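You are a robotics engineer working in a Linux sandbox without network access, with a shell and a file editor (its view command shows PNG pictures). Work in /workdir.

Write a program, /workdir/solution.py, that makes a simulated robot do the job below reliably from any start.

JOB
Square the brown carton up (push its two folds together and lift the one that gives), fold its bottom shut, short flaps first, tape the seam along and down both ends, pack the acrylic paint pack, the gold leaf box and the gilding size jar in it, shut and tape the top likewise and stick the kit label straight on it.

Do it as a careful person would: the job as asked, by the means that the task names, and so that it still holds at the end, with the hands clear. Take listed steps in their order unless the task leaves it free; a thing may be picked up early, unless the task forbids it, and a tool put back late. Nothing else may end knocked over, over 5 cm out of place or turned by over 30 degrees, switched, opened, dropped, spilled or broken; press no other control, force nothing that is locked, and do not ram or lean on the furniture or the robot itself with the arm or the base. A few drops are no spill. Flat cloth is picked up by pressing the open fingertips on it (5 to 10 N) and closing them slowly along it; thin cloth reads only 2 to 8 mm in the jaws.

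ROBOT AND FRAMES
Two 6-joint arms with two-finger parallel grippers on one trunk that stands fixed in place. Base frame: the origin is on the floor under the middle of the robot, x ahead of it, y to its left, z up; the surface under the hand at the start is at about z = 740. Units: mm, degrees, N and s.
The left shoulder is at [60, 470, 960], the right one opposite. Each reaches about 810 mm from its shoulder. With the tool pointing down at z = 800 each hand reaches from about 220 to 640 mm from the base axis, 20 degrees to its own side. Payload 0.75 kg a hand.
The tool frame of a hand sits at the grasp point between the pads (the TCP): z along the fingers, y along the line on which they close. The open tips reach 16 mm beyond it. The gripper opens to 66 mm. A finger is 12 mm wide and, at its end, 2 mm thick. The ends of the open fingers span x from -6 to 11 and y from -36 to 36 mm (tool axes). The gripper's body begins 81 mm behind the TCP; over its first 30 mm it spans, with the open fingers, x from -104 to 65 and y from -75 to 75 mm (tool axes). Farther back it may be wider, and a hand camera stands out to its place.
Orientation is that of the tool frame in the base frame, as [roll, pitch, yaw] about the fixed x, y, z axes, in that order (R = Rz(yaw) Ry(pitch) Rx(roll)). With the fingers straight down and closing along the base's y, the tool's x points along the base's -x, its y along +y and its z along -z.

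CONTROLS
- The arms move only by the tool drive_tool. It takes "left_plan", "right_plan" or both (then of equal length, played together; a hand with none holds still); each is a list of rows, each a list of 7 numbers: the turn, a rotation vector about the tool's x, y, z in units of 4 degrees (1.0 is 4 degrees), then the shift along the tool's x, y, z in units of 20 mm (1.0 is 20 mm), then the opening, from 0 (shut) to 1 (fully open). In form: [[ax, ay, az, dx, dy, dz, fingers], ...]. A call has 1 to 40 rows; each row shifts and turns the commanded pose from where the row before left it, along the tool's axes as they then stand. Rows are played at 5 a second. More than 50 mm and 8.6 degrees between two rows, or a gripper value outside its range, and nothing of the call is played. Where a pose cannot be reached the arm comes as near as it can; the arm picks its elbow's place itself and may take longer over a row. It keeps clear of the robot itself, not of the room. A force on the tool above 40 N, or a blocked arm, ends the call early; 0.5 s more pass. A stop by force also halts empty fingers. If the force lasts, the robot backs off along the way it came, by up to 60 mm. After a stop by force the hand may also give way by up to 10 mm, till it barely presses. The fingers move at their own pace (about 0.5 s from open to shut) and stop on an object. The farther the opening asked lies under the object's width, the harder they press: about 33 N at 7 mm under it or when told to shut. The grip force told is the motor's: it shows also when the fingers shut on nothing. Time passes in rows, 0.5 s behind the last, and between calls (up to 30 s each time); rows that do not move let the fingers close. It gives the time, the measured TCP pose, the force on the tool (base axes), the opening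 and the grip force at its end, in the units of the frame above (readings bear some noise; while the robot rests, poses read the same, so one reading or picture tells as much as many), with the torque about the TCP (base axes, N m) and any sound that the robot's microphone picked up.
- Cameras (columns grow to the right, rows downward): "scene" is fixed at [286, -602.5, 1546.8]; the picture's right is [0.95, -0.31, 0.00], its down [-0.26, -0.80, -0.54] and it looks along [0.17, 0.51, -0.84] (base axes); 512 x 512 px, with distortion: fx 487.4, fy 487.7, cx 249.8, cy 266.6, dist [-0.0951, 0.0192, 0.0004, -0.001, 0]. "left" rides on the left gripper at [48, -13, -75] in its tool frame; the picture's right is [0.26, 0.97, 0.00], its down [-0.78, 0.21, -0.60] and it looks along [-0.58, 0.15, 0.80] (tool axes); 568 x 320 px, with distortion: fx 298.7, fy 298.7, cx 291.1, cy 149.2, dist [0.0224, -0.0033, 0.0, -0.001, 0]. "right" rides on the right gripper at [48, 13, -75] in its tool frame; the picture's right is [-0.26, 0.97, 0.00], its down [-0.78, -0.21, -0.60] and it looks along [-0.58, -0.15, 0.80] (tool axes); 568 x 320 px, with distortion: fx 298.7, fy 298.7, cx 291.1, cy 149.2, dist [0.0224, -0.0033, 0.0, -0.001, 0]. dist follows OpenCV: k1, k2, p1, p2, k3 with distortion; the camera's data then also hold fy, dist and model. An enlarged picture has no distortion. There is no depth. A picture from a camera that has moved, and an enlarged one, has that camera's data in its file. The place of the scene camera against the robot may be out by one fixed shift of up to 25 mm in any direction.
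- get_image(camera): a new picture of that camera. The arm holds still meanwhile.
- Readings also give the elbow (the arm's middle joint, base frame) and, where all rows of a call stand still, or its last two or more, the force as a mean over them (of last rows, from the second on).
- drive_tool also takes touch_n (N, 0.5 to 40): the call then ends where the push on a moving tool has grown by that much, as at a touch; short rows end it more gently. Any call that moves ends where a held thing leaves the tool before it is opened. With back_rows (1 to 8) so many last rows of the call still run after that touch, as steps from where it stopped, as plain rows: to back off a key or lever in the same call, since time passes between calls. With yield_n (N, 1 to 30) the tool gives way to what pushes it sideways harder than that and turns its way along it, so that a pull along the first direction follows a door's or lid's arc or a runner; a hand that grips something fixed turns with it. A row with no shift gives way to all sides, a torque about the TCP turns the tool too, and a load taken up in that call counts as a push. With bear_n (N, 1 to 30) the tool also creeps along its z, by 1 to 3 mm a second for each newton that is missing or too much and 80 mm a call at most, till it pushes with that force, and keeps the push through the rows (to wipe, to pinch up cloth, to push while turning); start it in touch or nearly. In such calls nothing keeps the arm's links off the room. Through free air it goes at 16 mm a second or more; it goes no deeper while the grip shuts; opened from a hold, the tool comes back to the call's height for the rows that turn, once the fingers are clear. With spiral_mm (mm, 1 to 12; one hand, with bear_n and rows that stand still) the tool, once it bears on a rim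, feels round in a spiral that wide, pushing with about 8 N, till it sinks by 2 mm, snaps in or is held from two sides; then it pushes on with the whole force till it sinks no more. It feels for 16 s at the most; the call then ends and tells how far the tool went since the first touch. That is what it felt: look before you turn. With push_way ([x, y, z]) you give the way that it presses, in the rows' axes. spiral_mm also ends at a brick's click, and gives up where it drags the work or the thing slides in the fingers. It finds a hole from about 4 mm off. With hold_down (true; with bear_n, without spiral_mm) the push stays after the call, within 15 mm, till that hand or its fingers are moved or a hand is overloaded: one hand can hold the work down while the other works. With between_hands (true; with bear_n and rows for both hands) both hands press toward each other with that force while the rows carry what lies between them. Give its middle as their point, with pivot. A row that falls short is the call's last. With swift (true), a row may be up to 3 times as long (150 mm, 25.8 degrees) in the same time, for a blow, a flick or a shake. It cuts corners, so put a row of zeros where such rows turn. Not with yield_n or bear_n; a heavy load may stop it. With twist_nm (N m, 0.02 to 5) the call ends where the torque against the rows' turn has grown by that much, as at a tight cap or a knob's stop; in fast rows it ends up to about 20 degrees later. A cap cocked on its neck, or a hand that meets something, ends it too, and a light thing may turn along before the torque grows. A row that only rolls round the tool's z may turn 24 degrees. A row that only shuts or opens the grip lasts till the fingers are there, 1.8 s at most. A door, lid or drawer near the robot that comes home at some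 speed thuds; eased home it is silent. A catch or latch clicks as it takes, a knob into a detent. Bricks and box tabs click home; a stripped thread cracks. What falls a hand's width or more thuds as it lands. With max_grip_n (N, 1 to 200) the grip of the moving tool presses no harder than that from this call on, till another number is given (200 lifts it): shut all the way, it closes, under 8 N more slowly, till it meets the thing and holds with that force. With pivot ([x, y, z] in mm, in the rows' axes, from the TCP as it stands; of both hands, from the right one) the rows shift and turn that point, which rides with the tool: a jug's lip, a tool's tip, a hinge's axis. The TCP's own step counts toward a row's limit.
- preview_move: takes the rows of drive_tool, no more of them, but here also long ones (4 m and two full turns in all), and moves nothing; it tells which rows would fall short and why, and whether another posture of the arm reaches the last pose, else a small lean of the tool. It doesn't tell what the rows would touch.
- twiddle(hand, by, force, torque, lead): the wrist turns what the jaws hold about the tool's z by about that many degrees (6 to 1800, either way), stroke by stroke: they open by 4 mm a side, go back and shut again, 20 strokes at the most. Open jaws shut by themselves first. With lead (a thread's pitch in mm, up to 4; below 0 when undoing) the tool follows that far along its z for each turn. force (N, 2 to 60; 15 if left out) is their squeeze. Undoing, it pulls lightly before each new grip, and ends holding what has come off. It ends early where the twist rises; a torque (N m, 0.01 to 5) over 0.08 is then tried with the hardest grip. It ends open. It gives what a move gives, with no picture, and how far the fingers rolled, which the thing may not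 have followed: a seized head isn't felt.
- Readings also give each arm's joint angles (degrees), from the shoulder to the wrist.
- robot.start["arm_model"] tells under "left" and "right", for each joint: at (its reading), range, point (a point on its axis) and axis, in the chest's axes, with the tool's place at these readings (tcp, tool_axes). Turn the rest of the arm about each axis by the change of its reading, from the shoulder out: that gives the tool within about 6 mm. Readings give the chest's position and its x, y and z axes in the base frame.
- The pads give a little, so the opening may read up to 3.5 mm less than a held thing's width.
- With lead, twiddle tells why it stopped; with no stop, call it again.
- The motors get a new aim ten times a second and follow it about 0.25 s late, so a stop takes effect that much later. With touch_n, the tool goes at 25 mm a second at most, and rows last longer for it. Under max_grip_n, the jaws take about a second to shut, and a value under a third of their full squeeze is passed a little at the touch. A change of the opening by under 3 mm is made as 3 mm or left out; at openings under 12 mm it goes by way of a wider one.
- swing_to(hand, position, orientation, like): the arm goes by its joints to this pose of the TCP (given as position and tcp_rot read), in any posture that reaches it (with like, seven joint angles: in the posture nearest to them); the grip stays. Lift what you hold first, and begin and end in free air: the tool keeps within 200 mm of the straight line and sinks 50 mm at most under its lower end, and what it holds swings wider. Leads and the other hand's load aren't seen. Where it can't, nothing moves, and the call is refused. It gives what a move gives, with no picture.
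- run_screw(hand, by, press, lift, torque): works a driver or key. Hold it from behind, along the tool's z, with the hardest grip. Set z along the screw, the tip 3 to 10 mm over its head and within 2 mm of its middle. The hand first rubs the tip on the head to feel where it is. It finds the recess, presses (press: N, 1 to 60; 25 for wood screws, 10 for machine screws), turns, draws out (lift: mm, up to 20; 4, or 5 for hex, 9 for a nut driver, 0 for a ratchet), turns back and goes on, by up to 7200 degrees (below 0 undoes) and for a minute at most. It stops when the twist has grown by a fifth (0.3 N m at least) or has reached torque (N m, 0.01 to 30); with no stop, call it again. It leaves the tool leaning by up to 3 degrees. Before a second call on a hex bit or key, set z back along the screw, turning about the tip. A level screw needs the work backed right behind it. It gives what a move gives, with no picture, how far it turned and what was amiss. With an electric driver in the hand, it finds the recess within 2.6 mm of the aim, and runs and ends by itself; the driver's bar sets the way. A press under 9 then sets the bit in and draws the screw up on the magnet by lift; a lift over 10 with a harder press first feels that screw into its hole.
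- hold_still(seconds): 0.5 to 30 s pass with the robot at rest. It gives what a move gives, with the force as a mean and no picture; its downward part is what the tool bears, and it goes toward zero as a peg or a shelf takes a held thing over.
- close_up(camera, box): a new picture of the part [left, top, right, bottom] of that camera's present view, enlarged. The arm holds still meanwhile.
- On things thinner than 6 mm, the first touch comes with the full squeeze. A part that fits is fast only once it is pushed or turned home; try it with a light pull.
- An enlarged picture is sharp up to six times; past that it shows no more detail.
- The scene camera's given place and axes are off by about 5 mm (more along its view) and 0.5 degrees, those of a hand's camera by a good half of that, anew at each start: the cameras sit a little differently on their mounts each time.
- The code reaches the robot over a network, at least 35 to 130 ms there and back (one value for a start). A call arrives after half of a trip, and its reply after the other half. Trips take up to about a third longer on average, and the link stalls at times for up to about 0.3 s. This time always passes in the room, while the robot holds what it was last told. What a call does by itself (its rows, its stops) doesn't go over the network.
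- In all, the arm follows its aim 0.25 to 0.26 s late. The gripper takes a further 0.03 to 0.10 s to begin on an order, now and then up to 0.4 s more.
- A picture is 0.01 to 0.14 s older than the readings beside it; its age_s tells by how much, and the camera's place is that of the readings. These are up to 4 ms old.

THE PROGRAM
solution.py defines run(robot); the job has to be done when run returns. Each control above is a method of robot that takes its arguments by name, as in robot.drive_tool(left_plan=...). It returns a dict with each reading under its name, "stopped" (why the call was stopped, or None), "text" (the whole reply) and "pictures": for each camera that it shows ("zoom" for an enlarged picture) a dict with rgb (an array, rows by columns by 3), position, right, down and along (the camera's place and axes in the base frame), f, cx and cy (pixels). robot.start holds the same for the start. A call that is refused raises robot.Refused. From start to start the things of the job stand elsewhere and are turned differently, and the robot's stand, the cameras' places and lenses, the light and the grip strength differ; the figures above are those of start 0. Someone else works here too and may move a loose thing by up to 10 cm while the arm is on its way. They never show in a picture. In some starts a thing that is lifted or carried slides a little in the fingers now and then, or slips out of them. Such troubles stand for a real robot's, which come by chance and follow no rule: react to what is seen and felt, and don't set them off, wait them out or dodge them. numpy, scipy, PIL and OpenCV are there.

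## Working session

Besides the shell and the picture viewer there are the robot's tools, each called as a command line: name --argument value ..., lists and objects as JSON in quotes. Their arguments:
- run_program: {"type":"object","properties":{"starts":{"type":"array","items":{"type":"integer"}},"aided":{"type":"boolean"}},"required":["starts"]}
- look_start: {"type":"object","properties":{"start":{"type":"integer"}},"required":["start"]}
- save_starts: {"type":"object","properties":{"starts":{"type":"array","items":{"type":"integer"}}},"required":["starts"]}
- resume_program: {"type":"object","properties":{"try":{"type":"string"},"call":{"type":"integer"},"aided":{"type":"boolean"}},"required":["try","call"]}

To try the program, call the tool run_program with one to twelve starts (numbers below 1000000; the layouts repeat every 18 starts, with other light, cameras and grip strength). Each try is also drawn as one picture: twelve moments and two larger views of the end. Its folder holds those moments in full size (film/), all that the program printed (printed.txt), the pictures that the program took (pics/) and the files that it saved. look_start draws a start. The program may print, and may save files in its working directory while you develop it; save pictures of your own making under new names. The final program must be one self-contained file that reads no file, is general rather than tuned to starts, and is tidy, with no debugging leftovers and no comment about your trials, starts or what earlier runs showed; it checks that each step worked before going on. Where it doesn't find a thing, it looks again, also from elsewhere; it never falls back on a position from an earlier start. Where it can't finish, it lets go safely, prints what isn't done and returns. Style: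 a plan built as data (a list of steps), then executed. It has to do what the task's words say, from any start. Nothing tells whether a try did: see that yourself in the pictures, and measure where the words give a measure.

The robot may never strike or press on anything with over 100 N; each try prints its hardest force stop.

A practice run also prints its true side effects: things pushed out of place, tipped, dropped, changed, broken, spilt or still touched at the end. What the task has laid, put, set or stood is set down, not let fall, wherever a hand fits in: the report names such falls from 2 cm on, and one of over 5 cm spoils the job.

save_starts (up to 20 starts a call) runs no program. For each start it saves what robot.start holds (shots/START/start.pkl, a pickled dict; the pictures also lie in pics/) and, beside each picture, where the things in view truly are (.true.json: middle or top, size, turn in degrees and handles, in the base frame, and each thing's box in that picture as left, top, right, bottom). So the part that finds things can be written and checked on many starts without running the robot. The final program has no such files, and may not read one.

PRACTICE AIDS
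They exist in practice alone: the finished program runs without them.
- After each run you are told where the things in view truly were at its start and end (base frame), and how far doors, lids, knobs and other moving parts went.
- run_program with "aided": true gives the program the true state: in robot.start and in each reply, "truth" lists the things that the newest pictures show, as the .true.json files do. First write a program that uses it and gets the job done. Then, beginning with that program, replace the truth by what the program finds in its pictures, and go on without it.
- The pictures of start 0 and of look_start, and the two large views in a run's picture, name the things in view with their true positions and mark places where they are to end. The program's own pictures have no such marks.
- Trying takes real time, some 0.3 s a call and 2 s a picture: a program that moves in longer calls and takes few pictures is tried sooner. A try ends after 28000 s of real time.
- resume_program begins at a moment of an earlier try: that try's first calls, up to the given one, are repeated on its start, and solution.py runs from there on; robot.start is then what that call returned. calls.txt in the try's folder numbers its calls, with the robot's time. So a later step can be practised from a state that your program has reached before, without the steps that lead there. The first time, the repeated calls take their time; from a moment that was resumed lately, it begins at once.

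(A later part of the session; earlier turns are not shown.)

View /workdir/v/a.jpg

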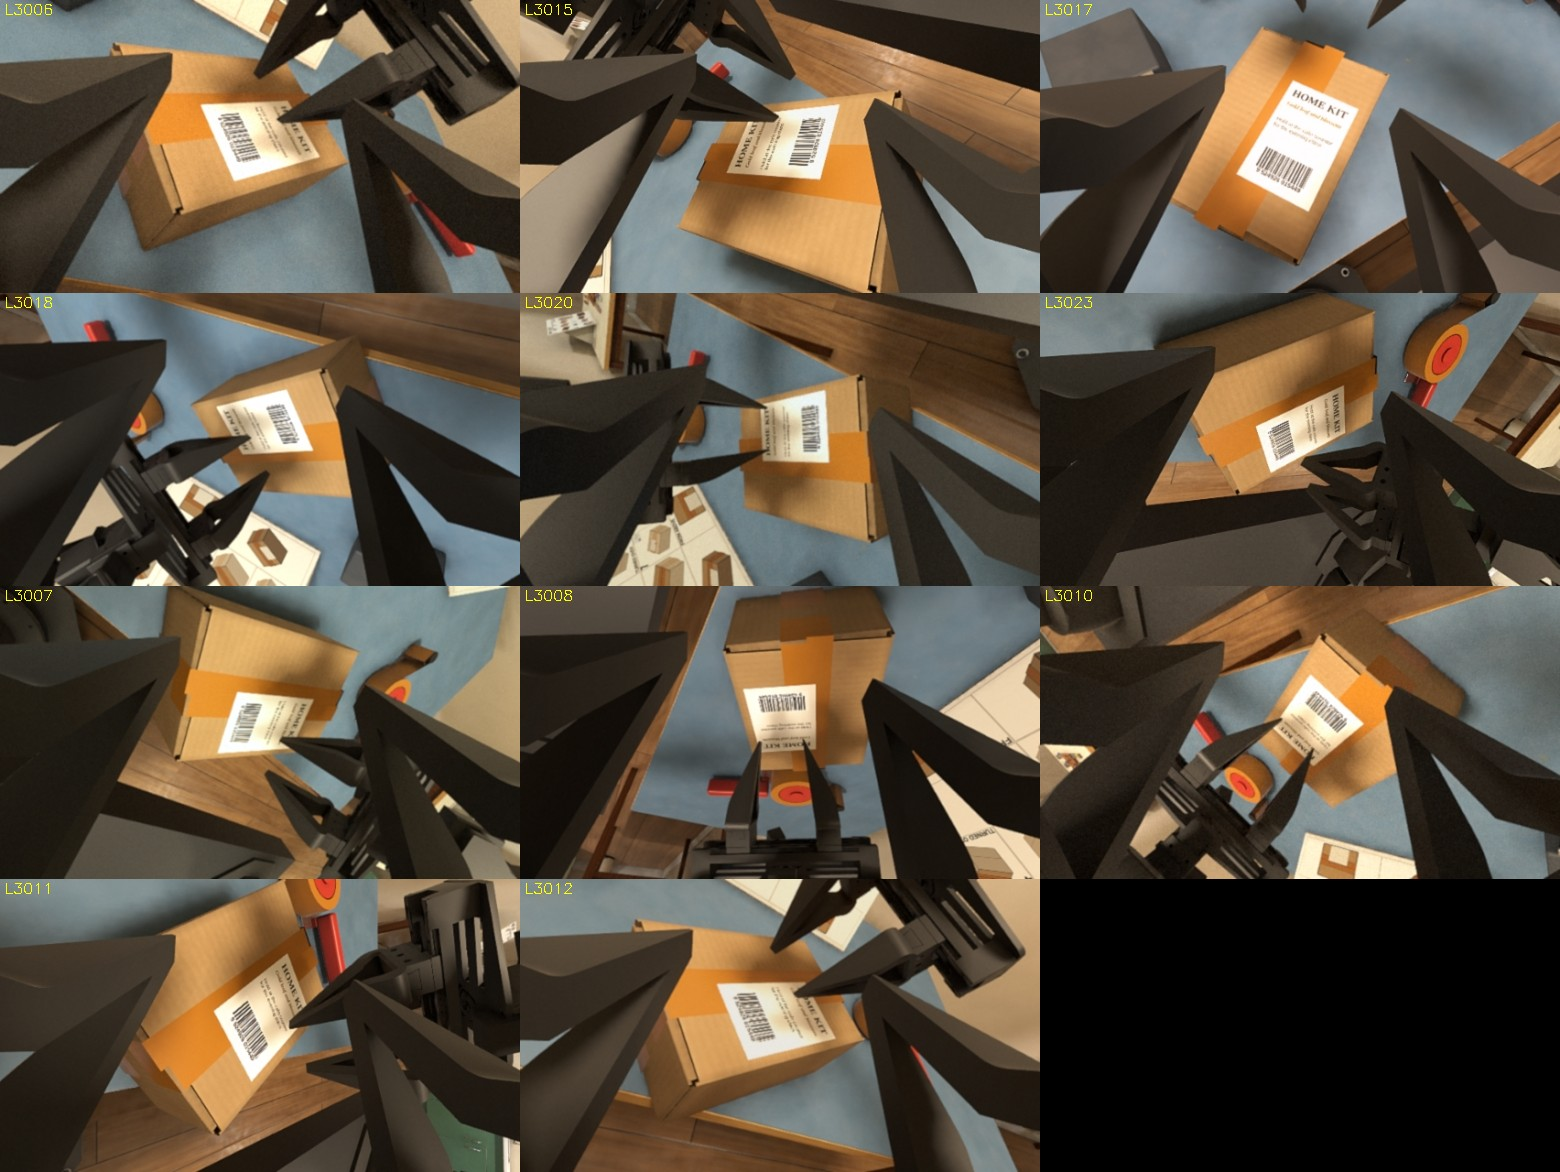

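```bash
cd /workdir; ls runs/118_start3016 | tail -30; tail -15 runs/118_start3016/log.txt; cat dev/x/refold.py; cat src/off.py; cat src/dev_common.py
```

```text
p0532.pkl
p0534.pkl
p0536.pkl
p0537.pkl
p0539.pkl
p0540.pkl
pics
printed.txt
snap_0086_in.jpg
snap_0086_in_right.jpg
snap_0250_in.jpg
snap_0250_in_right.jpg
snap_0262_in.jpg
snap_0262_in_right.jpg
snap_0313_in.jpg
snap_0313_in_right.jpg
snap_0327_in.jpg
snap_0327_in_right.jpg
snap_0375_in.jpg
snap_0375_in_right.jpg
snap_0389_in.jpg
snap_0389_in_right.jpg
snap_0434_in.jpg
snap_0434_in_right.jpg
snap_0448_in.jpg
snap_0448_in_right.jpg
snap_0481_in.jpg
snap_0481_in_right.jpg
solution.py
start.pkl
     468 confirm True [125/155 d0.8 n1 p3] tape gun [ 481.3 -471. ] 27 err [-0.1  1. ] -0.5
     476 confirm True [106/140 d0.8 n1 p3] tape gun [ 481.4 -470.9] 28 err [0.  1.1] 0.1
   480 in       r [ 462 -501  758] e[-1.  -0.8 -0.8] r0.2 F[-3  1  5] w35.7
       true up [ 394.1 -150.1  866.2] az 124.1 tilt 0 sh 87 fl [90. 90. 90. 90.] [ 0.  0. -1.  0.]
   483 shut     r [ 462 -501  758] e[-0.6 -0.7 -0.8] r0.2 F[-3  0  3] w21.8
   484 lift     r [ 460 -499  856] e[-2.2  1.2 -3.3] r0.6 F[  0   0 -10] w21.8
   491 seat     r [ 385 -313 1062] e[ 1.3 -0.2 -4.2] r0.6 F[-5 -3 -6] w21.8
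   492 round    r [ 506 -304 1048] e[-2.  -0.7 -2.7] r0.9 F[-9 -2 -6] w21.8
      heard: thud
   495 away     r [ 474 -329 1104] e[-1.   0.2  1.3] r0.3 F[ 0  1 -4] w11.6
   496 away     l [ 363 -109  971] e[-0.9  0.5 -4.6] r0.5 F[ 0  0 -5] w61.9
     496 find raised [23/208 d5.3 n6 p2] tape gun [ 528.7 -273.8] 27 err [-103.6  220.4] 72.9
!! let_go cannot find the tape gun
GUN {'name': 'red tape gun', 'centre': [633.0, -491.0, 789.0], 'size': [307.0, 125.0, 58.0], 'yaw': 134.0, 'tilt': 90, 'foot_top_z': [676.0, 903.0], 'handles': [[698.0, -559.0, 772.0]]}
end 540 {'left': 33.4, 'right': 33.6} real 1355

def experiment(job):
    job.retries = 1
    for k in range(3):
        log(f'== 6 refold {k} (call {NCALL[0]})')
        try:
            job.let_go()
            if not stands_for_sealing(job): log('NOT SET'); PLAN[4].do(job)
            fold_long_flaps(job)
            log('shut', is_shut(job))
        except Trouble as t:
            log('!! refold', t); snap(job.rig, 'miss')
    job.retries = 0
    log(f'== 7 drop (call {NCALL[0]})')
    try:
        move, dip = stroke_move(job, job.scene.carton); stroke = move.tracks[0]
        take_gun(job, dip); job.approach(stroke); job.play('seat', stroke); job.play('round', stroke)
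        job.robot = job.rig.robot
        job.rig.call('drive_tool', right_plan=[[0,0,0,0,0,0,.5]]*2)
        job.rig.call('drive_tool', right_plan=[[0,0,0,0,0,0,0]]*8)
        job.right.row[6] = 0
        save_state(job, 'ck50.pkl')
        try: job.let_go()
        except Trouble as t: log('!! let_go', t)
        log('GUN', TRUTH.get('red tape gun'))
    except Trouble as t:
        log('!! drop', t)
"""offline vision helpers"""
import sys,glob,copy
for f in ['s1_geom.py','s2_arm.py','s3_world.py']+sorted(glob.glob('/workdir/src/s4_*.py'))+['dev_common.py']: exec(compile(open(f if f[0]=='/' else '/workdir/src/'+f).read(),f,'exec'))
class Fake:
    class Refused(Exception): pass
    def __init__(s,start): s.start=start
def load(run,calibrated=False):
    D=pickle.load(open(glob.glob(f'/workdir/runs/{run}*/rec.pkl')[0],'rb')); rig=Rig(Fake(D['start'])); E=Eyes(rig,Scene())
    cams={'scene':E.fixed,**{a.name:c for a,c in E.hands.items()}}; P=[]
    def setcal(v):
        rows=v[12:].reshape(5,6).copy(); E.fixed.error=rows[0]
        for i,(a,c) in enumerate(E.hands.items()): a.offsets,c.error=rows[1+i],rows[3+i]
    for r in D['rec']:
        if r['tag'] not in('start','first','cal'): setcal(D['values'])
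        c=cams[r['cam']]
        if c.arm: c.arm.read=r['read']
        p=Picture(c,r['shot'],r['body']); p.tag=r['tag']; p.shot=r['shot']; P.append(p)
    if not calibrated: setcal(D['values']*0)
    E.setcal=setcal
    return E,P,D
def sheet(ims,cols,name='a'):
    w=max(i.shape[1] for i in ims); rows=[]
    for i in range(0,len(ims),cols):
        r=ims[i:i+cols]; c=np.zeros((max(x.shape[0] for x in r),w*cols,3),np.uint8)
        for j,x in enumerate(r): c[:x.shape[0],j*w:j*w+x.shape[1]]=x
        rows.append(c)
    cv2.imwrite(f'/workdir/v/{name}.jpg',np.vstack(rows),[1,90])
def free_camera(p,boxes):
    """the picture's own camera correction against the boxes"""
    keep=p.camera.error.copy()
    def sk(v): p.camera.error=keep+v; return boxes
    r=fit([p],sk,vec(30,30,30,5,5,5),(25,14,8,5,3,3),ROBOT_BOXES); sk(r.values); pose=p.pose; p.camera.error=keep
    return pose,r
def dec(v):
    if isinstance(v,tuple) and v and isinstance(v[0],str) and v[0]=='@': return globals()[v[1]](**{k:dec(x) for k,x in v[2].items() if v[1]=='Box' or k in globals()[v[1]].__dataclass_fields__})
    if isinstance(v,list): return [dec(x) for x in v]
    return v
def replay(run,ck=1):
    """eyes with the checkpoint's state, and a loader for recorded pictures"""
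    d=f'/workdir/runs/{run}'; rig=Rig(Fake(pickle.load(open(d+'/start.pkl','rb')))); E=Eyes(rig,Scene()); S=pickle.load(open(f'{d}/ck{ck:02d}.pkl','rb'))
    for a in rig.arms: a.offsets=S['arms'][a.name]['offsets']
    for k,v in S['scene'].items(): setattr(E.scene,k,dec(v))
    cams={'scene':E.fixed,**{a.name:c for a,c in E.hands.items()}}
    for c,v in zip(cams.values(),S['cams']): c.error,c.mount,c.table_tone=v
    def pics(lo,hi):
        out=[]
        for f in sorted(glob.glob(d+'/p[0-9]*.pkl')):
            n=int(f[-8:-4])
            if lo<=n<=hi:
                r=pickle.load(open(f,'rb')); c=cams[r['cam']]
                if c.arm: c.arm.read=r['read']
                p=Picture(c,r['shot'],r['body']); p.shot=r['shot']; p.n=n; out.append(p)
        return out
    return E,pics,S


# ============================================================ development overlay
import json, glob, pickle, sys, types, time, os
np.set_printoptions(precision=1, suppress=True, linewidth=220)
EDGE = [225,320,225,225,280,270,275,287,260,295,293,230,295,215,287,277,297,260]
LEFT_EDGE = [445,450,495,495,450,550,500,500,480,420,500,370,380,445,370,400,500,480]
LEAF = [685,775,605,680,730,725,728,690,695,755,735,655,728,690,728,712,675,690]
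HUB = [(478,-527,22),(554,-472,38),(495,-405,27),(466,-470,-12),(522,-499,11),(569,-372,23),(519,-466,17),(546,-341,3),(487,-438,13),(535,-567,-8),(532,-430,29),(461,-646,-1),(519,-550,12),(455,-503,10),(566,-594,2),(504,-558,13),(523,-476,7),(491,-488,-5)]
CAL = {8:{'right':vec(-0.45,-0.49,0.79,0.71,-0.83,-1.02),'left':vec(-0.82,-0.12,0.14,2.3,0.44,1.24)},13:{'right':vec(-0.52,-0.89,1.04,0.73,-0.91,-0.36),'left':vec(0.55,0.19,-0.46,-3.3,2.12,1.6)}}
WALLS = ('front','right','back','left')
def kabsch(P,Q):
    a,b=P.mean(0),Q.mean(0); U,_,Vt=np.linalg.svd((Q-b).T@(P-a)); T=np.eye(4); T[:3,:3]=U@np.diag([1,1,np.linalg.det(U@Vt)])@Vt; T[:3,3]=b-T[:3,:3]@a
    return T
def true_carton(things, old=None):
    T={t['name']:t for t in things}; g=lambda n:T.get('brown carton'+n)
    an=[t['now'] if w!='back' else 180-t['now'] for w in WALLS[1:] if (t:=g(f' {w} wall'))]
    fl=np.array([[(g(f' {w} {e} flap') or {}).get('now',np.nan) for w in WALLS] for e in('bottom','top')],float)
    if old is not None: fl=np.where(np.isnan(fl),old.flaps,fl)
    c=Carton(np.eye(4),an[0] if an else (old.shear if old else FLAT),np.nan_to_num(fl)); pan=c.boxes(); P,Q=[],[]
    for i,w in enumerate(WALLS):
        for j,n in enumerate((f' {w} wall' if i else '',f' {w} bottom flap',f' {w} top flap')):
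            if g(n): P.append(origin(pan[3*i+j].pose)); Q.append(g(n)['centre'])
    if len(P)<3 or np.linalg.svd(np.array(P)-np.mean(P,0))[1][1]<10: return None
    c.pose=kabsch(np.array(P),np.array(Q,float)); return c
def tidy(c):
    if abs(c.pose[2,2])>.7:
        c=c.upright(); return replace(c,pose=shift(*origin(c.pose))@rot_z(heading(c.pose)))
    if c.pose[2,1]>0:
        b=c.base; return replace(Carton.lying(shift(*origin(b)[:2],TABLE)@rot_z(heading(b)),c.shear),flaps=c.flaps)
    return c
def foot(t): return shift(*t['centre'][:2],t['foot_top_z'][0])@rot_z(t['yaw'])
def layout_things(n):
    T={}
    for f in glob.glob(f'/workdir/shots/{n}/pics/*.true.json'):
        for t in json.load(open(f))['things']: T[t['name']]=t
    return T
def fill_scene(scene,n):
    T=layout_things(n); t=T.get('brown carton') or dict(centre=[505,-75],yaw=-128)
    scene.carton=Carton.lying(shift(*t['centre'][:2],TABLE)@rot_z(t['yaw']+90),FLAT)
    if 'brown carton' not in T and true_carton(T.values()): scene.carton=tidy(true_carton(T.values()))
    for it in scene.items: it.pose=foot(T[it.name])
    t=T['kit label']; scene.feeder.pose=shift(*t['centre'][:2],TABLE)@rot_z(t['yaw']+90)@shift(26)
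    x,y,a=HUB[n]; scene.gun.pose=shift(x,y,TABLE+GUN_HEIGHT)@rot_z(a)@shift(*-ROLL)
    scene.near_edge,scene.left_edge=EDGE[n],LEFT_EDGE[n]; scene.unseen=[]
    scene.leaflet.pose=shift(LEAF[n],-175,TABLE)
def layout_of(start):
    T={t['name']:t for t in start['truth']}; score=[]
    for n in range(18):
        L=layout_things(n); score.append(np.mean([np.linalg.norm(vec(*L[k]['centre'])-T[k]['centre']) for k in T if k in L and 'centre' in T[k]]))
    return int(np.argmin(score))
def show(c):
    if abs(c.pose[2,2])>.7:
        c=c.upright(); return f"up {origin(c.pose)} az {heading(c.pose):.1f} tilt {np.degrees(np.arccos(min(1,c.pose[2,2]))):.0f} sh {c.shear:.0f} fl {c.flaps[0].round()} {c.flaps[1].round()}"
    return f"ly {origin(c.pose)} x {c.pose[:3,0]*100} z {c.pose[:3,2]*100} sh {c.shear:.0f} fl {np.abs(c.flaps).max(1).round()}"

def draw(p,boxes,others,scale=1.):
    im=cv2.undistort(p.shot['rgb'],p.lens,vec(*p.shot.get('dist',[0]*5)))[...,::-1].copy(); im[p.shown<.5,0]=np.minimum(im[p.shown<.5,0],200)+40
    im=cv2.resize(im,None,fx=scale,fy=scale,interpolation=cv2.INTER_CUBIC)
    o=outline_of(boxes,origin(p.pose),4,others); pts=place(invert(p.pose),o.on(boxes)); n=o.normals@p.pose[:3,:3]
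    for c in set(o.colours):
        k=o.colours==c; off,found,vis=p.find_edges(c,pts[k],n[k],4)
        for uv,a,f,v in zip(p.pixels(pts[k]),off,found,vis):
            if v: cv2.circle(im,tuple((((uv+.5)*scale-.5)*16).round().astype(int).tolist()),24,(0,255,0) if f and abs(a)<3 else (0,255,255) if f else (0,0,255),-1,cv2.LINE_AA,4)
    return im
def strip(ims,h=320): return np.hstack([cv2.resize(i,(int(i.shape[1]*h/i.shape[0]),h),interpolation=cv2.INTER_AREA) for i in ims])
```

```bash
cd /workdir; cat src/dev_log.py; cat src/s4_1pic.py
```

```text
# ---- logging and checkpoints
import re
CFG = json.load(open('/workdir/src/cfg.json'))
STRENGTH={}; T0=time.time(); LOGF = open('log.txt','w'); NCALL=[0]; LAST={}; TRUTH={}
def log(*a): LOGF.write(' '.join(map(str,a))+'\n'); LOGF.flush()
_call=Rig.call
def call(self,control,**k):
    if NCALL[0]==CFG.get('calls'): NCALL[0]+=1; raise Enough()
    NCALL[0]+=1; r=_call(self,control,**k); LAST.update(r)
    for h in('left','right'): STRENGTH[h]=max(STRENGTH.get(h,0),r.get(h+'_grip_force',0))
    for t in r.get('truth') or []:
        if r.get('pictures'): TRUTH[t['name']]=FRESH[t['name']]=t
    for l in r['text'].split('\n'):
        if l.startswith('heard'): log('     ',l)
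        elif control in('drive_tool','swing_to') and l.strip() and not re.match(r'(time|left|right|chest|truth|stops so)',l) and not r.get('stopped'): log('      TEXT',NCALL[0],l[:260])
    if r.get('stopped'): log('      STOP',r['stopped'])
    return r
Rig.call=call
def status(a):
    e=invert(a.target)@a.pose
    return f"{a.name[0]} {origin(a.pose).round().astype(int)} e{origin(a.pose)-origin(a.target)} r{np.linalg.norm(turn_of(e)):.1f} F{np.round(LAST.get(a.name+'_force',[0])).astype(int)} w{a.width:.1f}"+(f' q{a.joints.round().astype(int)} dq{(a.joints-a.row[:6]).round().astype(int)}' if CFG.get('q') else '')
_play=Rig.play
def play(self,*legs,**o):
    if legs[0].name in CFG.get('split',[]) and len(legs[0].stretches)>CFG.get('chunk',1):
        k=CFG.get('chunk',1)
        for i in range(0,len(legs[0].stretches),k):
            play(self,*(l._replace(stretches=l.stretches[i:i+k]) for l in legs),**o)
        return
    try: _play(self,*legs,**o)
    finally:
        if legs[0].name not in CFG.get('mute',['near','leave','in','shut','open','above','up']): log(f"  {NCALL[0]:4d} {legs[0].name:8s}",' | '.join(status(l.arm) for l in legs))
    if legs[0].name in CFG.get('snap',[]) : snap(self,legs[0].name)
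Rig.play=play
def snap(rig,tag):
    if 'zoom' in CFG and tag not in('carton','items'): r=rig.call('close_up',camera='scene',box=CFG['zoom']); im=r['pictures']['zoom']
    else: r=rig.call('get_image',camera='scene'); im=r['pictures']['scene']
    cv2.imwrite(f'snap_{NCALL[0]:04d}_{tag}.jpg',im['rgb'][...,::-1])
    if r.get('truth'):
        c=true_carton(r['truth'])
        if rig.right.load.weight==GUN_WEIGHT: log('       gun',true_roller(r['truth']))
        log('       true',*([[t['centre'],t.get('yaw'),t.get('tilt')] for t in r['truth'] if t['name'] in CFG['watch']] if 'watch' in CFG else [show(c) if c else None]))
        for a in rig.arms:
            for t in r['truth']:
                if a.load.weight and t['name'] in CFG.get('watch',[]) and 'carton' not in t['name']: log('       in hand',place(invert(a.pose),place(GAUGE[0],t['centre'])))
    for h in CFG.get('hands',[]): cv2.imwrite(f'snap_{NCALL[0]:04d}_{tag}_{h}.jpg',rig.call('get_image',camera=h)['pictures'][h]['rgb'][...,::-1])
    return r
_swing=Rig.swing
def swing(self,arm,j):
    if np.abs(arm.joints[:3]-j[:3]).max()>.1 and abs(abs(j[4])-BENT)>.01: log('      swing',arm.name,arm.joints,j)
    r=_swing(self,arm,j)
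    if not r: log('      REFUSED',NCALL[0],arm.name,arm.joints.round(),j.round(),origin(arm.pose).round(),origin(arm.hand(j)).round(),ROUTE[0])
    return r
_tr=Rig.take_route
def take_route(s,arm,*a):
    r=_tr(s,arm,*a)
    if not r: log('      STUCK',NCALL[0],arm.name,arm.joints.round(),arm.row[:6].round(),ROUTE[0])
    return r
Rig.take_route=take_route
ROUTE=['']; _fr=find_route
def find_route(a,g,f): r=_fr(a,g,f); ROUTE[0]=' '.join(str(x.round().astype(int)) for x in r); return r
Rig.swing=swing
def enc(v):
    if isinstance(v,(Carton,Thing)): return ('@',type(v).__name__,{k:enc(x) for k,x in v.__dict__.items()})
    if isinstance(v,Box): return ('@','Box',v._asdict())
    if isinstance(v,list): return [enc(x) for x in v]
    return v
def dec(v):
    if isinstance(v,tuple) and v and isinstance(v[0],str) and v[0]=='@': return globals()[v[1]](**{k:dec(x) for k,x in v[2].items() if k!='spot'})
    if isinstance(v,list): return [dec(x) for x in v]
    return v
def cameras(E): return [E.fixed,*E.hands.values()]
def state(job):
    arms={a.name:{k:(v.__dict__ if k=='load' else v) for k,v in a.__dict__.items()} for a in job.rig.arms}
    return dict(n=NCALL[0],arms=arms,scene={k:enc(v) for k,v in job.scene.__dict__.items()},cams=[(c.error,c.mount,c.table_tone) for c in cameras(job.eyes)],truth=TRUTH,gauge=GAUGE[0])
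def save_state(job,name): pickle.dump(state(job),open(name,'wb'))
def load_state(job,name):
    S=pickle.load(open(name,'rb')); NCALL[0]=S['n']; TRUTH.update(S['truth']); GAUGE[0]=S['gauge']
    for a in job.rig.arms:
        for k,v in S['arms'][a.name].items(): setattr(a,k,Load(**v) if k=='load' else v)
        if 'trimmed_at' not in S['arms'][a.name]: a.trimmed_at=a.row[:6].copy()
    for k,v in S['scene'].items(): setattr(job.scene,k,dec(v))
    for a,b in zip(job.scene.items,Scene().items): a.across=b.across
    for c,v in zip(cameras(job.eyes),S['cams']): c.error,c.mount,c.table_tone=v
GAUGE=[np.eye(4)]; FRESH={}
def versus(thing):
    if thing.pose is None: return 'none'
    if isinstance(thing,Carton):
        t=true_carton(FRESH.values())
        if t is None: return show(thing)
        t=t.at(GAUGE[0]@t.pose); return show(thing)+'\n             true '+show(t)
    n={'tape gun':'red tape gun','label feeder':'kit label'}.get(thing.name,thing.name); c=origin(thing.boxes()[0].pose if n=='kit label' else thing.pose); s=f'{thing.name} {c[:2]} {heading(thing.pose):.0f}'
    t=FRESH.get(n)
    if t and n!='leaflet': s+=f" err {(c-place(GAUGE[0],t['centre']))[:2]} {wrap(heading(thing.pose)-t['yaw']-90*(n=='kit label')-heading(GAUGE[0]),180) if thing.turns else 0:.1f}"
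    return s
FITS=[]; SHOTS=[]
_P=Picture.__init__
def _pinit(s,camera,shot,body):
    _P(s,camera,shot,body); s.shot=shot; s.n=NCALL[0]; SHOTS[:]=[shot]
    if CFG.get('rec'): pickle.dump(dict(cam=camera.name,shot=shot,body=body,read=s.read),open(f'p{NCALL[0]:04d}.pkl','wb'))
Picture.__init__=_pinit
_refine=Eyes.refine
def refine(s,thing,pictures,*a,**k):
    r=_refine(s,thing,pictures,*a,**k); FITS[:]=[f for f in FITS if f[1] is pictures]+[(r,pictures,s.surroundings(thing))]; return r
Eyes.refine=refine
def spy(name):
    old=getattr(Eyes,name)
    def new(s,thing,*a,**k):
        FITS.clear(); FRESH.clear(); n=NCALL[0]; r='raised'
        try: r=old(s,thing,*a,**k); return r
        finally:
            if FITS:
                last=[f for f in FITS if f[1] is FITS[-1][1]]; b=max(last,key=lambda f:f[0].fit.score); f=b[0].fit
                log(f'    {n:4d} {name} {r} [{f.matched}/{f.shown} d{f.doubt:.1f} n{len(FITS)} p{len(b[1])}]',versus(thing))
                cv2.imwrite(f'look_{n:04d}_{name}.jpg',strip([draw(p,b[0].thing.boxes(),b[2]) for p in b[1][-4:]]))
    setattr(Eyes,name,new)
spy('find'); spy('confirm'); spy('update')
JOB=[]
_ji=Job.__init__
def ji(s,r): _ji(s,r); JOB.append(s)
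Job.__init__=ji
def seam_frame(): return invert(top_of(JOB[0].scene.carton)@shift(z=CARD/2))
def true_roller(truth):
    for t in truth:
        if 'tape gun' in t['name']:
            f=lambda p: place(seam_frame(),place(GAUGE[0],p)); c,h=f(t['centre']),f(t['handles'][0])
            s2=azimuth((c-h)[[0,2]])+np.degrees(math.atan2(17.5,93)); r=c[[0,2]]+141*vec(cos(s2),sin(s2))-50*vec(sin(s2),-cos(s2))
            return f'true slant {s2:.0f} roller [{r[0]:.0f} {c[1]+1.5*(c[1]-h[1]):.0f} {r[1]:.0f}]'
_ih=Eyes.in_hand
def in_hand(s,thing,arm,grip):
    FRESH.clear(); n=NCALL[0]; g=s.glance; P=[]; s.glance=lambda *a:(P.extend(g(*a)),P)[1]
    r=_ih(s,thing,arm,grip); del s.glance; F=seam_frame()
    log(f'    {n:4d} in_hand [{r.fit.matched}/{r.fit.shown} p{len(P)}]',r.fit.values,'nominal',place(F@arm.pose@invert(grip),ROLLER).round(),'seen',place(F@r.thing.pose,ROLLER).round(),true_roller(FRESH.values()))
    cv2.imwrite(f'look_{n:04d}_inhand.jpg',strip([draw(p,r.thing.boxes(),BACKDROP) for p in P]))
    return r
Eyes.in_hand=in_hand
def told(name):
    old=globals()[name]
    def new(job,*a): n=NCALL[0]; r=old(job,*a); log(f'    {n:4d} {name} {r} ({NCALL[0]-n} calls)'); cv2.imwrite(f'look_{n:04d}_{name}.jpg',SHOTS[-1]['rgb'][...,::-1]); return r
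    globals()[name]=new
told('tape_shows'); told('item_shows'); told('label_skew')
_survey=Eyes.survey
def survey(s):
    _survey(s); FRESH.update(TRUTH); t=true_carton(TRUTH.values())
    if t: GAUGE[0]=s.scene.carton.pose@invert(tidy(t).pose)
    log('    edges',s.scene.near_edge,s.scene.left_edge,'gauge',place(GAUGE[0],(400,-100,740))-(400,-100,740),f'{heading(GAUGE[0]):.1f}','offs',*(a.offsets for a in s.rig.arms))
    for th in s.scene.things(): log('      ',versus(th).split('\n')[0])
Eyes.survey=survey
_cal=Eyes.calibrate
def calibrate(s,*a): r=_cal(s,*a); f=_refine(s,r,a[1]).fit; log('    calibrated',f.matched,f.shown,len(a[1])); return r
Eyes.calibrate=calibrate
class Enough(Exception): pass
def run(robot):
    import traceback,builtins
    first=CFG.get('first',0)
    if CFG.get('from'): robot.start['pictures']=pickle.load(open(f"/workdir/runs/{CFG['from']}/start.pkl",'rb'))['pictures']
    pickle.dump(dict(robot.start),open('start.pkl','wb'))
    job=Job(robot); count=[0]
    if CFG.get('from'): load_state(job,f"/workdir/runs/{CFG['from']}/ck{first:02d}.pkl")
    def say(*a):
        log('!!',*a); builtins.print(*a)
        if 'Setback' in a[0]:
            if not isinstance(sys.exc_info()[1],Trouble): log(traceback.format_exc(limit=-4))
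            snap(job.rig,'setback'); count[0]+=1
            if count[0]>CFG.get('setbacks',99): raise Enough()
    globals()['print']=say
    def wrapped(i,step):
        def do(job): log(f'== {i} {step.name} (call {NCALL[0]}, t {LAST.get("time",0):.0f}, real {time.time()-T0:.0f})'); step.do(job)
        def check(job):
            r=step.check(job)
            if r and not os.path.exists(f'ck{i+1:02d}.pkl'): save_state(job,f'ck{i+1:02d}.pkl')
            return r
        return step._replace(do=do,check=check)
    try:
        plan=[wrapped(i,s) for i,s in enumerate(PLAN)][first:CFG.get('upto',99)]
        for step in work_through(job,plan): print('Not done:',step.name)
        if 'experiment' in globals(): experiment(job)
        log('end',NCALL[0],STRENGTH,f'real {time.time()-T0:.0f}'); save_state(job,'ck99.pkl')
    except Enough: log('enough')
    except Exception:
        log(traceback.format_exc(limit=-4)); snap(job.rig,'fail')
# ---------------------------------------------------------------------------- pictures

# Ranges of warmth (red over blue), greenness and lightness: logarithms, less the table's.
COLOURS = {"table": ((-1, .2), (-.11, .11), (-1.1, .35)),
           "card": ((.66, 4), (-.15, .7), (-1.7, 2)),
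           "green": ((-1, .8), (.11, 2), (-3, 2)),
           "glossy": ((-1, 4), (-2, 2), (-5, 4)),
           "pale": ((-1, .72), (-.12, .12), (-.6, 3)),
           "white": ((-1, .56), (-.12, .12), (-.1, 3)),
           "red": ((.4, 4), (-2, -.2), (-3, 2)),
           "orange": ((1.2, 4), (-.2, 2), (-3, 2))}
COLOUR_BLUR = np.float32((.12, .06, .2))
TONES = np.array([(1, 0, -1), (-.5, 1, -.5), (0, 1, 0)], np.float32)


def tones_of(rgb):
    """Warmth, greenness and lightness; a red that is cut off is estimated from green and blue."""
    logs = np.log(cv2.GaussianBlur(rgb.astype(np.float32), (0, 0), .8) + 6)
    red, green, blue = np.moveaxis(logs, -1, 0)
    red[:] = np.where(rgb[..., 0] < 250, red, np.maximum(red, green + .6 * (green - blue)))
    return logs @ TONES.T


class Camera:
    def __init__(self, name, arm, shot):
        self.name, self.arm = name, arm
        self.error = np.zeros(6)        # shift and turn from where it is said to be
        self.mount = np.eye(4) if arm is None else invert(arm.hand(arm.read)) @ said_pose(shot)
        tones = tones_of(shot["rgb"]).reshape(-1, 3)
        lit = tones[tones[:, 2] > np.percentile(tones[:, 2], 30)]
        self.table_tone = np.median(lit[lit[:, 0] < np.percentile(lit[:, 0], 3) + .15], 0)


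def said_pose(shot):
    pose = shift(*shot["position"])
    axes = np.transpose([shot["right"], shot["down"], shot["along"]])
    pose[:3, :3] = Rotation.from_matrix(axes).as_matrix()
    return pose


class Picture:
    """A picture without distortion, in which the robot's own body counts as hidden."""

    def __init__(self, camera, shot, body):
        self.camera, self.said = camera, said_pose(shot)
        self.read = camera.arm.read.copy() if camera.arm else None
        self.lens = np.array([(shot["f"], 0, shot["cx"]),
                              (0, shot.get("fy", shot["f"]), shot["cy"]), (0, 0, 1)])
        straighten = partial(cv2.undistort, cameraMatrix=self.lens,
                             distCoeffs=vec(*shot.get("dist", [0] * 5)))
        self.tones = tones_of(straighten(shot["rgb"])) - camera.table_tone
        self.masks = {}
        shown = np.ones(self.tones.shape[:2], np.uint8)
        for x, y, z, radius in place_balls(invert(self.pose), body):
            if z > radius + 15:
                size = shot["f"] * (radius + 4 + z / 60) * math.hypot(x, y, z) / z ** 2
                cv2.circle(shown, self.pixels(vec(x, y, z)).round().astype(int), int(size), 0, -1)
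        unlike_robot = ("table", "card", "green") + ("white",) * bool(camera.arm)
        coloured, gaudy = (sum(self.mask(colour) / 255 for colour in colours)
                           for colours in (unlike_robot, ("red", "orange")))
        shown |= (coloured > .5) & (self.tones[..., 2] > -.8) | (gaudy > .9)
        shown = cv2.morphologyEx(shown, cv2.MORPH_CLOSE, np.ones((5, 5), np.uint8))
        shown &= straighten(np.full_like(shown, 255)) // 255
        self.shown = 255 * cv2.erode(shown, np.ones((5, 5), np.uint8), borderValue=0)

    @property
    def pose(self):
        arm = self.camera.arm
        said = arm.hand(self.read + arm.offsets) @ self.camera.mount if arm else self.said
        return said @ nudge(self.camera.error)

    def pixels(self, points):
        """Where points, given in the camera's frame, show."""
        return (points / np.maximum(points[..., 2:], 1)) @ self.lens[:2].T

    def mask(self, colour):
        """For each pixel, from 0 to 255, how surely it has that colour."""
        if colour not in self.masks:
            low, high = np.float32(COLOURS[colour]).T
            within = np.minimum(self.tones - low, high - self.tones) / COLOUR_BLUR
            most = 255 if colour == "table" else 255 - self.mask("table")
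            self.masks[colour] = np.rint(np.clip(.5 + within.min(-1), 0, 1) * most).astype(np.uint8)
        return self.masks[colour]

    def sample(self, layer, points):
        """Values of a layer at rows of points, given in the camera's frame; a mask's are from 0 to 1."""
        values = cv2.remap(layer, self.pixels(points).astype(np.float32), None, cv2.INTER_LINEAR)
        return values / np.float32(255) if layer.dtype == np.uint8 else values

    def values(self, layer, points):
        """A layer's value at each of the points; NaN where it is hidden."""
        rows = place(invert(self.pose), points.reshape(-1, 3)).reshape(len(points), -1, 3)
        shown = (self.sample(self.shown, rows) > .9) & (rows[..., 2] > 20)
        return np.where(shown, self.sample(layer, rows), np.nan).reshape(points.shape[:-1])

    def shares(self, colour, points):
        return self.values(self.mask(colour), points)

    def warmth(self, points):
        return self.values(self.tones[..., 0].copy(), points)

    def find_edges(self, colour, points, normals, reach):
        """Along each normal: how far away the colour ends, if it ends there, and if that shows."""
        def line(offsets):
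            return points[:, None] + offsets[..., None] * normals[:, None]

        steps, window = np.linspace(-reach, reach, 41), np.linspace(-4, 4, 17)
        pixel = points[:, 2:] / self.lens[0, 0]
        shown = self.sample(self.shown, line(steps))
        sure = self.sample(self.mask(colour), line(steps))
        offsets = steps[np.cumsum((sure - .5) * shown, 1).argmax(1)]
        for _ in range(2):
            near = line(offsets[:, None] + pixel * window)
            tones = self.sample(self.tones, near) * (1, 1.5, .3)
            outer = tones[:, -3:].mean(1)
            step = tones[:, :3].mean(1) - outer
            mix = np.einsum("nij,nj->ni", tones - outer[:, None], step / (step ** 2).sum(1)[:, None].clip(1e-3))
            offsets = offsets + (mix.clip(0, 1).mean(1) - .5) * 8.5 * pixel[:, 0]
        sure = self.sample(self.mask(colour), near)
        found = (sure[:, :4].mean(1) - sure[:, -4:].mean(1) > .4) & (self.sample(self.shown, near).min(1) > .9)
        return offsets, found, shown[:, 20] > .9


# ---------------------------------------------------------------------------- outlines

SURE, PLAIN = .62, .76      # share of an outline that must match, and that leaves no need to look on
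ENDLESS_TABLE = box_between((-5e3, -5e3, TABLE - 20), (5e3, 5e3, TABLE), "table")
# The surround for a thing whose colours stand out against any background.
BACKDROP = [Box(shift(*side * axis), np.full(3, 15e3), "table") for axis in np.eye(3) for side in (2e4, -2e4)]


def stretched(box):
    """The matrix that stretches the unit box to this one."""
    return box.pose * np.r_[box.half, 1]


@cache
def unit_prism(is_round):
    """Face normals, and first and last points of the edges, of the unit box or cylinder."""
    sides = 24 if is_round else 4
    angles = np.arange(sides) * 360 / sides
    ring = np.c_[cos(angles), sin(angles), np.zeros(sides)]
    corners = place(rot_z(180 / sides), ring) / cos(180 / sides)
    following = np.roll(corners, 1, 0)
    return (np.vstack([ring, Z, -Z]), np.vstack([corners + Z, corners - Z, corners - Z]),
            np.vstack([following + Z, following - Z, corners + Z]))


def first_hits(boxes, eye, points):
    """For the rays from the eye through the points: the box met first (or -1), and how far on."""
    depths = []
    for box in boxes:
        faces, inward = unit_prism(box.is_round)[0], invert(stretched(box))
        start = place(inward, eye)
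        rates = (place(inward, points) - start) @ faces.T + 1e-12
        crossings = (1 - faces @ start) / rates
        enter = np.where(rates < 0, crossings, -np.inf).max(1)
        leave = np.where(rates > 0, crossings, np.inf).min(1)
        depths.append(np.where((enter < leave) & (enter > 0), enter, np.inf))
    return np.where(np.isfinite(np.min(depths, 0)), np.argmin(depths, 0), -1), np.min(depths, 0)


class Outline(NamedTuple):
    """Spots at which a colour ends, each fixed on one of the boxes."""
    owners: np.ndarray
    spots: np.ndarray
    normals: np.ndarray
    colours: np.ndarray

    def on(self, boxes):
        frames = np.array([stretched(box) for box in boxes])[self.owners]
        return np.einsum("nij,nj->ni", frames[:, :3, :3], self.spots) + origin(frames)

    def only(self, keep):
        return Outline(*(column[keep] for column in self))


def outline_of(boxes, eye, width, others, spacing=8):
    """The outline as seen from the eye, where the colour and its surround are `width` wide.

    Only the table among the other boxes counts as a surround, and no other colour may lie behind.
    """
    columns = []
    for index, box in enumerate(boxes):
        _, firsts, lasts = unit_prism(box.is_round)
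        runs = (lasts - firsts) * box.half
        counts = np.round(np.linalg.norm(runs, axis=1) / spacing + .4 * box.is_round).astype(int)
        edges = np.repeat(np.arange(len(runs)), counts)
        shares = (np.arange(len(edges)) - (np.cumsum(counts) - counts)[edges] + .5) / counts[edges]
        spots = firsts[edges] + shares[:, None] * (lasts - firsts)[edges]
        points = place(stretched(box), spots)
        normals = unit(np.cross(runs[edges] @ box.pose[:3, :3].T, points - eye))
        normals *= np.sign(((points - origin(box.pose)) * normals).sum(1))[:, None]
        columns.append((np.full(len(edges), index), spots, normals, np.full(len(edges), box.colour)))
    outline = Outline(*map(np.concatenate, zip(*columns)))
    outline = outline.only(outline.colours != "")
    colours = np.array([box.colour for box in boxes + others] + [""])
    for offset in (.3, -.5, width / 2, width, -width / 2):
        hits, depths = first_hits(boxes + others, eye, outline.on(boxes) + offset * outline.normals)
        own, same = (hits >= 0) & (hits < len(boxes)), colours[hits] == outline.colours
        surround = (colours[hits] == "table") | own & ~same & (depths > .97)
        outline = outline.only(own & same if offset < 0 else surround)
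    behind, _ = first_hits(others, eye, outline.on(boxes) - width / 2 * outline.normals)
    return outline.only(np.isin(colours[len(boxes):][behind], ("", "table")))


class Fit(NamedTuple):
    values: np.ndarray
    matched: int        # spots of the outline that were found where they should be
    shown: int          # spots that were in view
    doubt: float        # of the first two values

    @property
    def share(self):
        return (self.matched + 2) / (self.shown + 4)

    @property
    def score(self):
        return 2 * self.matched - self.shown

    @property
    def sure(self):
        return self.share > SURE and self.doubt < 2.2

    @property
    def plain(self):
        return self.share > PLAIN and self.doubt < 1.3


def fit(pictures, sketch, spread, reaches, others):
    """Values for which the boxes of `sketch(values)` match their outlines in the pictures.

    `spread` says how far each value may be expected to lie from zero.
    """
    free, values = np.flatnonzero(spread), np.zeros(len(spread))
    for reach in reaches:
        trials = []
        for change in [*np.eye(len(spread))[free] * .1, 0]:
            trials.append((sketch(values + change), [invert(picture.pose) for picture in pictures]))
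        boxes = trials[-1][0]
        slopes, offsets, shown = [np.zeros((0, len(free)))], [[]], 0
        for i, picture in enumerate(pictures):
            outline = outline_of(boxes, origin(picture.pose), max(reach, 4), others)
            for colour in set(outline.colours):
                own = outline.only(outline.colours == colour)
                points = np.array([place(views[i], own.on(varied)) for varied, views in trials])
                normals = own.normals @ picture.pose[:3, :3]
                offset, found, visible = picture.find_edges(colour, points[-1], normals, reach)
                slopes.append(((points[:-1] - points[-1]) * normals).sum(-1).T[found] * 10)
                offsets.append(offset[found])
                shown += visible.sum()
        slopes, offsets = np.vstack(slopes), np.concatenate(offsets)
        step, misses = np.zeros(len(free)), offsets
        for scale in np.geomspace(reach, max(reach / 4, 1), 8):
            weights = 1 / (1 + (misses / scale) ** 2) ** 2 / max(reach, 3) ** 2
            doubts = np.linalg.inv((slopes.T * weights) @ slopes + np.diag(spread[free] ** -2.0))
            step = doubts @ ((slopes.T * weights) @ offsets - values[free] / spread[free] ** 2)
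            misses = offsets - slopes @ step
        values[free] += step
    return Fit(values, int((np.abs(misses) < 3).sum()), int(shown),
               math.sqrt(np.linalg.norm(doubts[:2, :2], 2)))


class Silhouette:
    """Where pictures show card or bare table round a point, in front of nothing but the table."""
    STEP = 6.0

    def __init__(self, pictures, point, radius, table, *others):
        xs, ys = (np.arange(8 - half, half - 8, self.STEP) for half in table.half[:2])
        self.grid = place(table.pose, np.stack(np.meshgrid(xs, ys, table.half[2]), -1)[:, :, 0])
        self.views = []
        for picture in pictures:
            eye = origin(picture.pose)
            card, bare = (picture.shares(colour, self.grid) > .8 for colour in ("card", "table"))
            near = np.linalg.norm(np.cross(unit(self.grid - eye), point - eye), axis=-1) < radius
            counts = (card | bare) & near
            counts[counts] = first_hits([table, *others], eye, self.grid[counts])[0] == 0
            self.views.append((eye, counts, card[counts]))

    def misfit(self, boxes):
        """The area, in square mm, in which boxes of card disagree with it; slivers do not count."""
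        area = 0
        for eye, counts, card in self.views:
            wrong = np.zeros(counts.shape, np.uint8)
            wrong[counts] = (first_hits(boxes, eye, self.grid[counts])[0] >= 0) != card
            area += cv2.erode(wrong, np.ones((3, 3), np.uint8)).sum() * self.STEP ** 2
        return area


def search(pictures, boxes, others, low, high, turns, grain, count=4):
    """The likeliest motions along the table that bring the boxes onto their outlines.

    The first box's middle is tried between `low` and `high`, turned by up to `turns` either way.
    """
    pivot = origin(boxes[0].pose)
    spots = np.stack(np.meshgrid(*(np.arange(a, b + 1, grain) for a, b in zip(low, high)), pivot[2:]), -1)
    spots = spots.reshape(-1, 3)
    spots = spots[gaps(as_balls(spots[:, None]), [box for box in others if box.colour != "table"]) > 12]
    patches = spots[:, None] + grain * np.array([NOWHERE, X, -X, Y, -Y])
    shares = np.array([picture.shares(boxes[0].colour, patches) for picture in pictures])
    visible = np.isfinite(shares).any(-1)
    likely = ((shares > .5).sum(-1) > 1).sum(0) > visible.sum(0) * .5
    spots, visible = spots[likely], visible[:, likely]
    if not len(spots):
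        return []
    radius = max(np.linalg.norm(box.dots(1e3)[:, :2] - pivot[:2], axis=1).max() for box in boxes)
    angles = np.linspace(-turns, turns, 1 + 2 * math.ceil(math.radians(turns) * radius / grain))
    cells, scores = np.unique(spots // 150, axis=0, return_inverse=True)[1], np.zeros((len(angles), len(spots)))
    for (i, angle), cell in itertools.product(enumerate(angles), set(cells)):
        group = spots[cells == cell]
        turned = [box.moved(shift(*group.mean(0)) @ rot_z(angle) @ shift(*-pivot)) for box in boxes]
        contrasts = [np.zeros((len(group), 0))]
        for picture in itertools.compress(pictures, visible[:, cells == cell].any(1)):
            outline = outline_of(turned, origin(picture.pose), 2 * grain, [ENDLESS_TABLE], 2 * grain)
            for colour in set(outline.colours):
                own = outline.only(outline.colours == colour)
                points = own.on(turned) + (group - group.mean(0))[:, None]
                contrasts.append(picture.shares(colour, points - grain * own.normals)
                                 - picture.shares(colour, points + grain * own.normals))
        contrasts = np.hstack(contrasts)
        scores[i, cells == cell] = np.nansum(contrasts, 1) / (np.isfinite(contrasts).sum(1) + 15)
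    motions = []
    while len(motions) < count and scores.max() > .15:
        i, j = np.unravel_index(scores.argmax(), scores.shape)
        motions.append(shift(*spots[j]) @ rot_z(angles[i]) @ shift(*-pivot))
        scores[np.ix_(np.abs(angles - angles[i]) < 25, np.linalg.norm(spots - spots[j], axis=1) < 3 * grain)] = 0
    return motions
```

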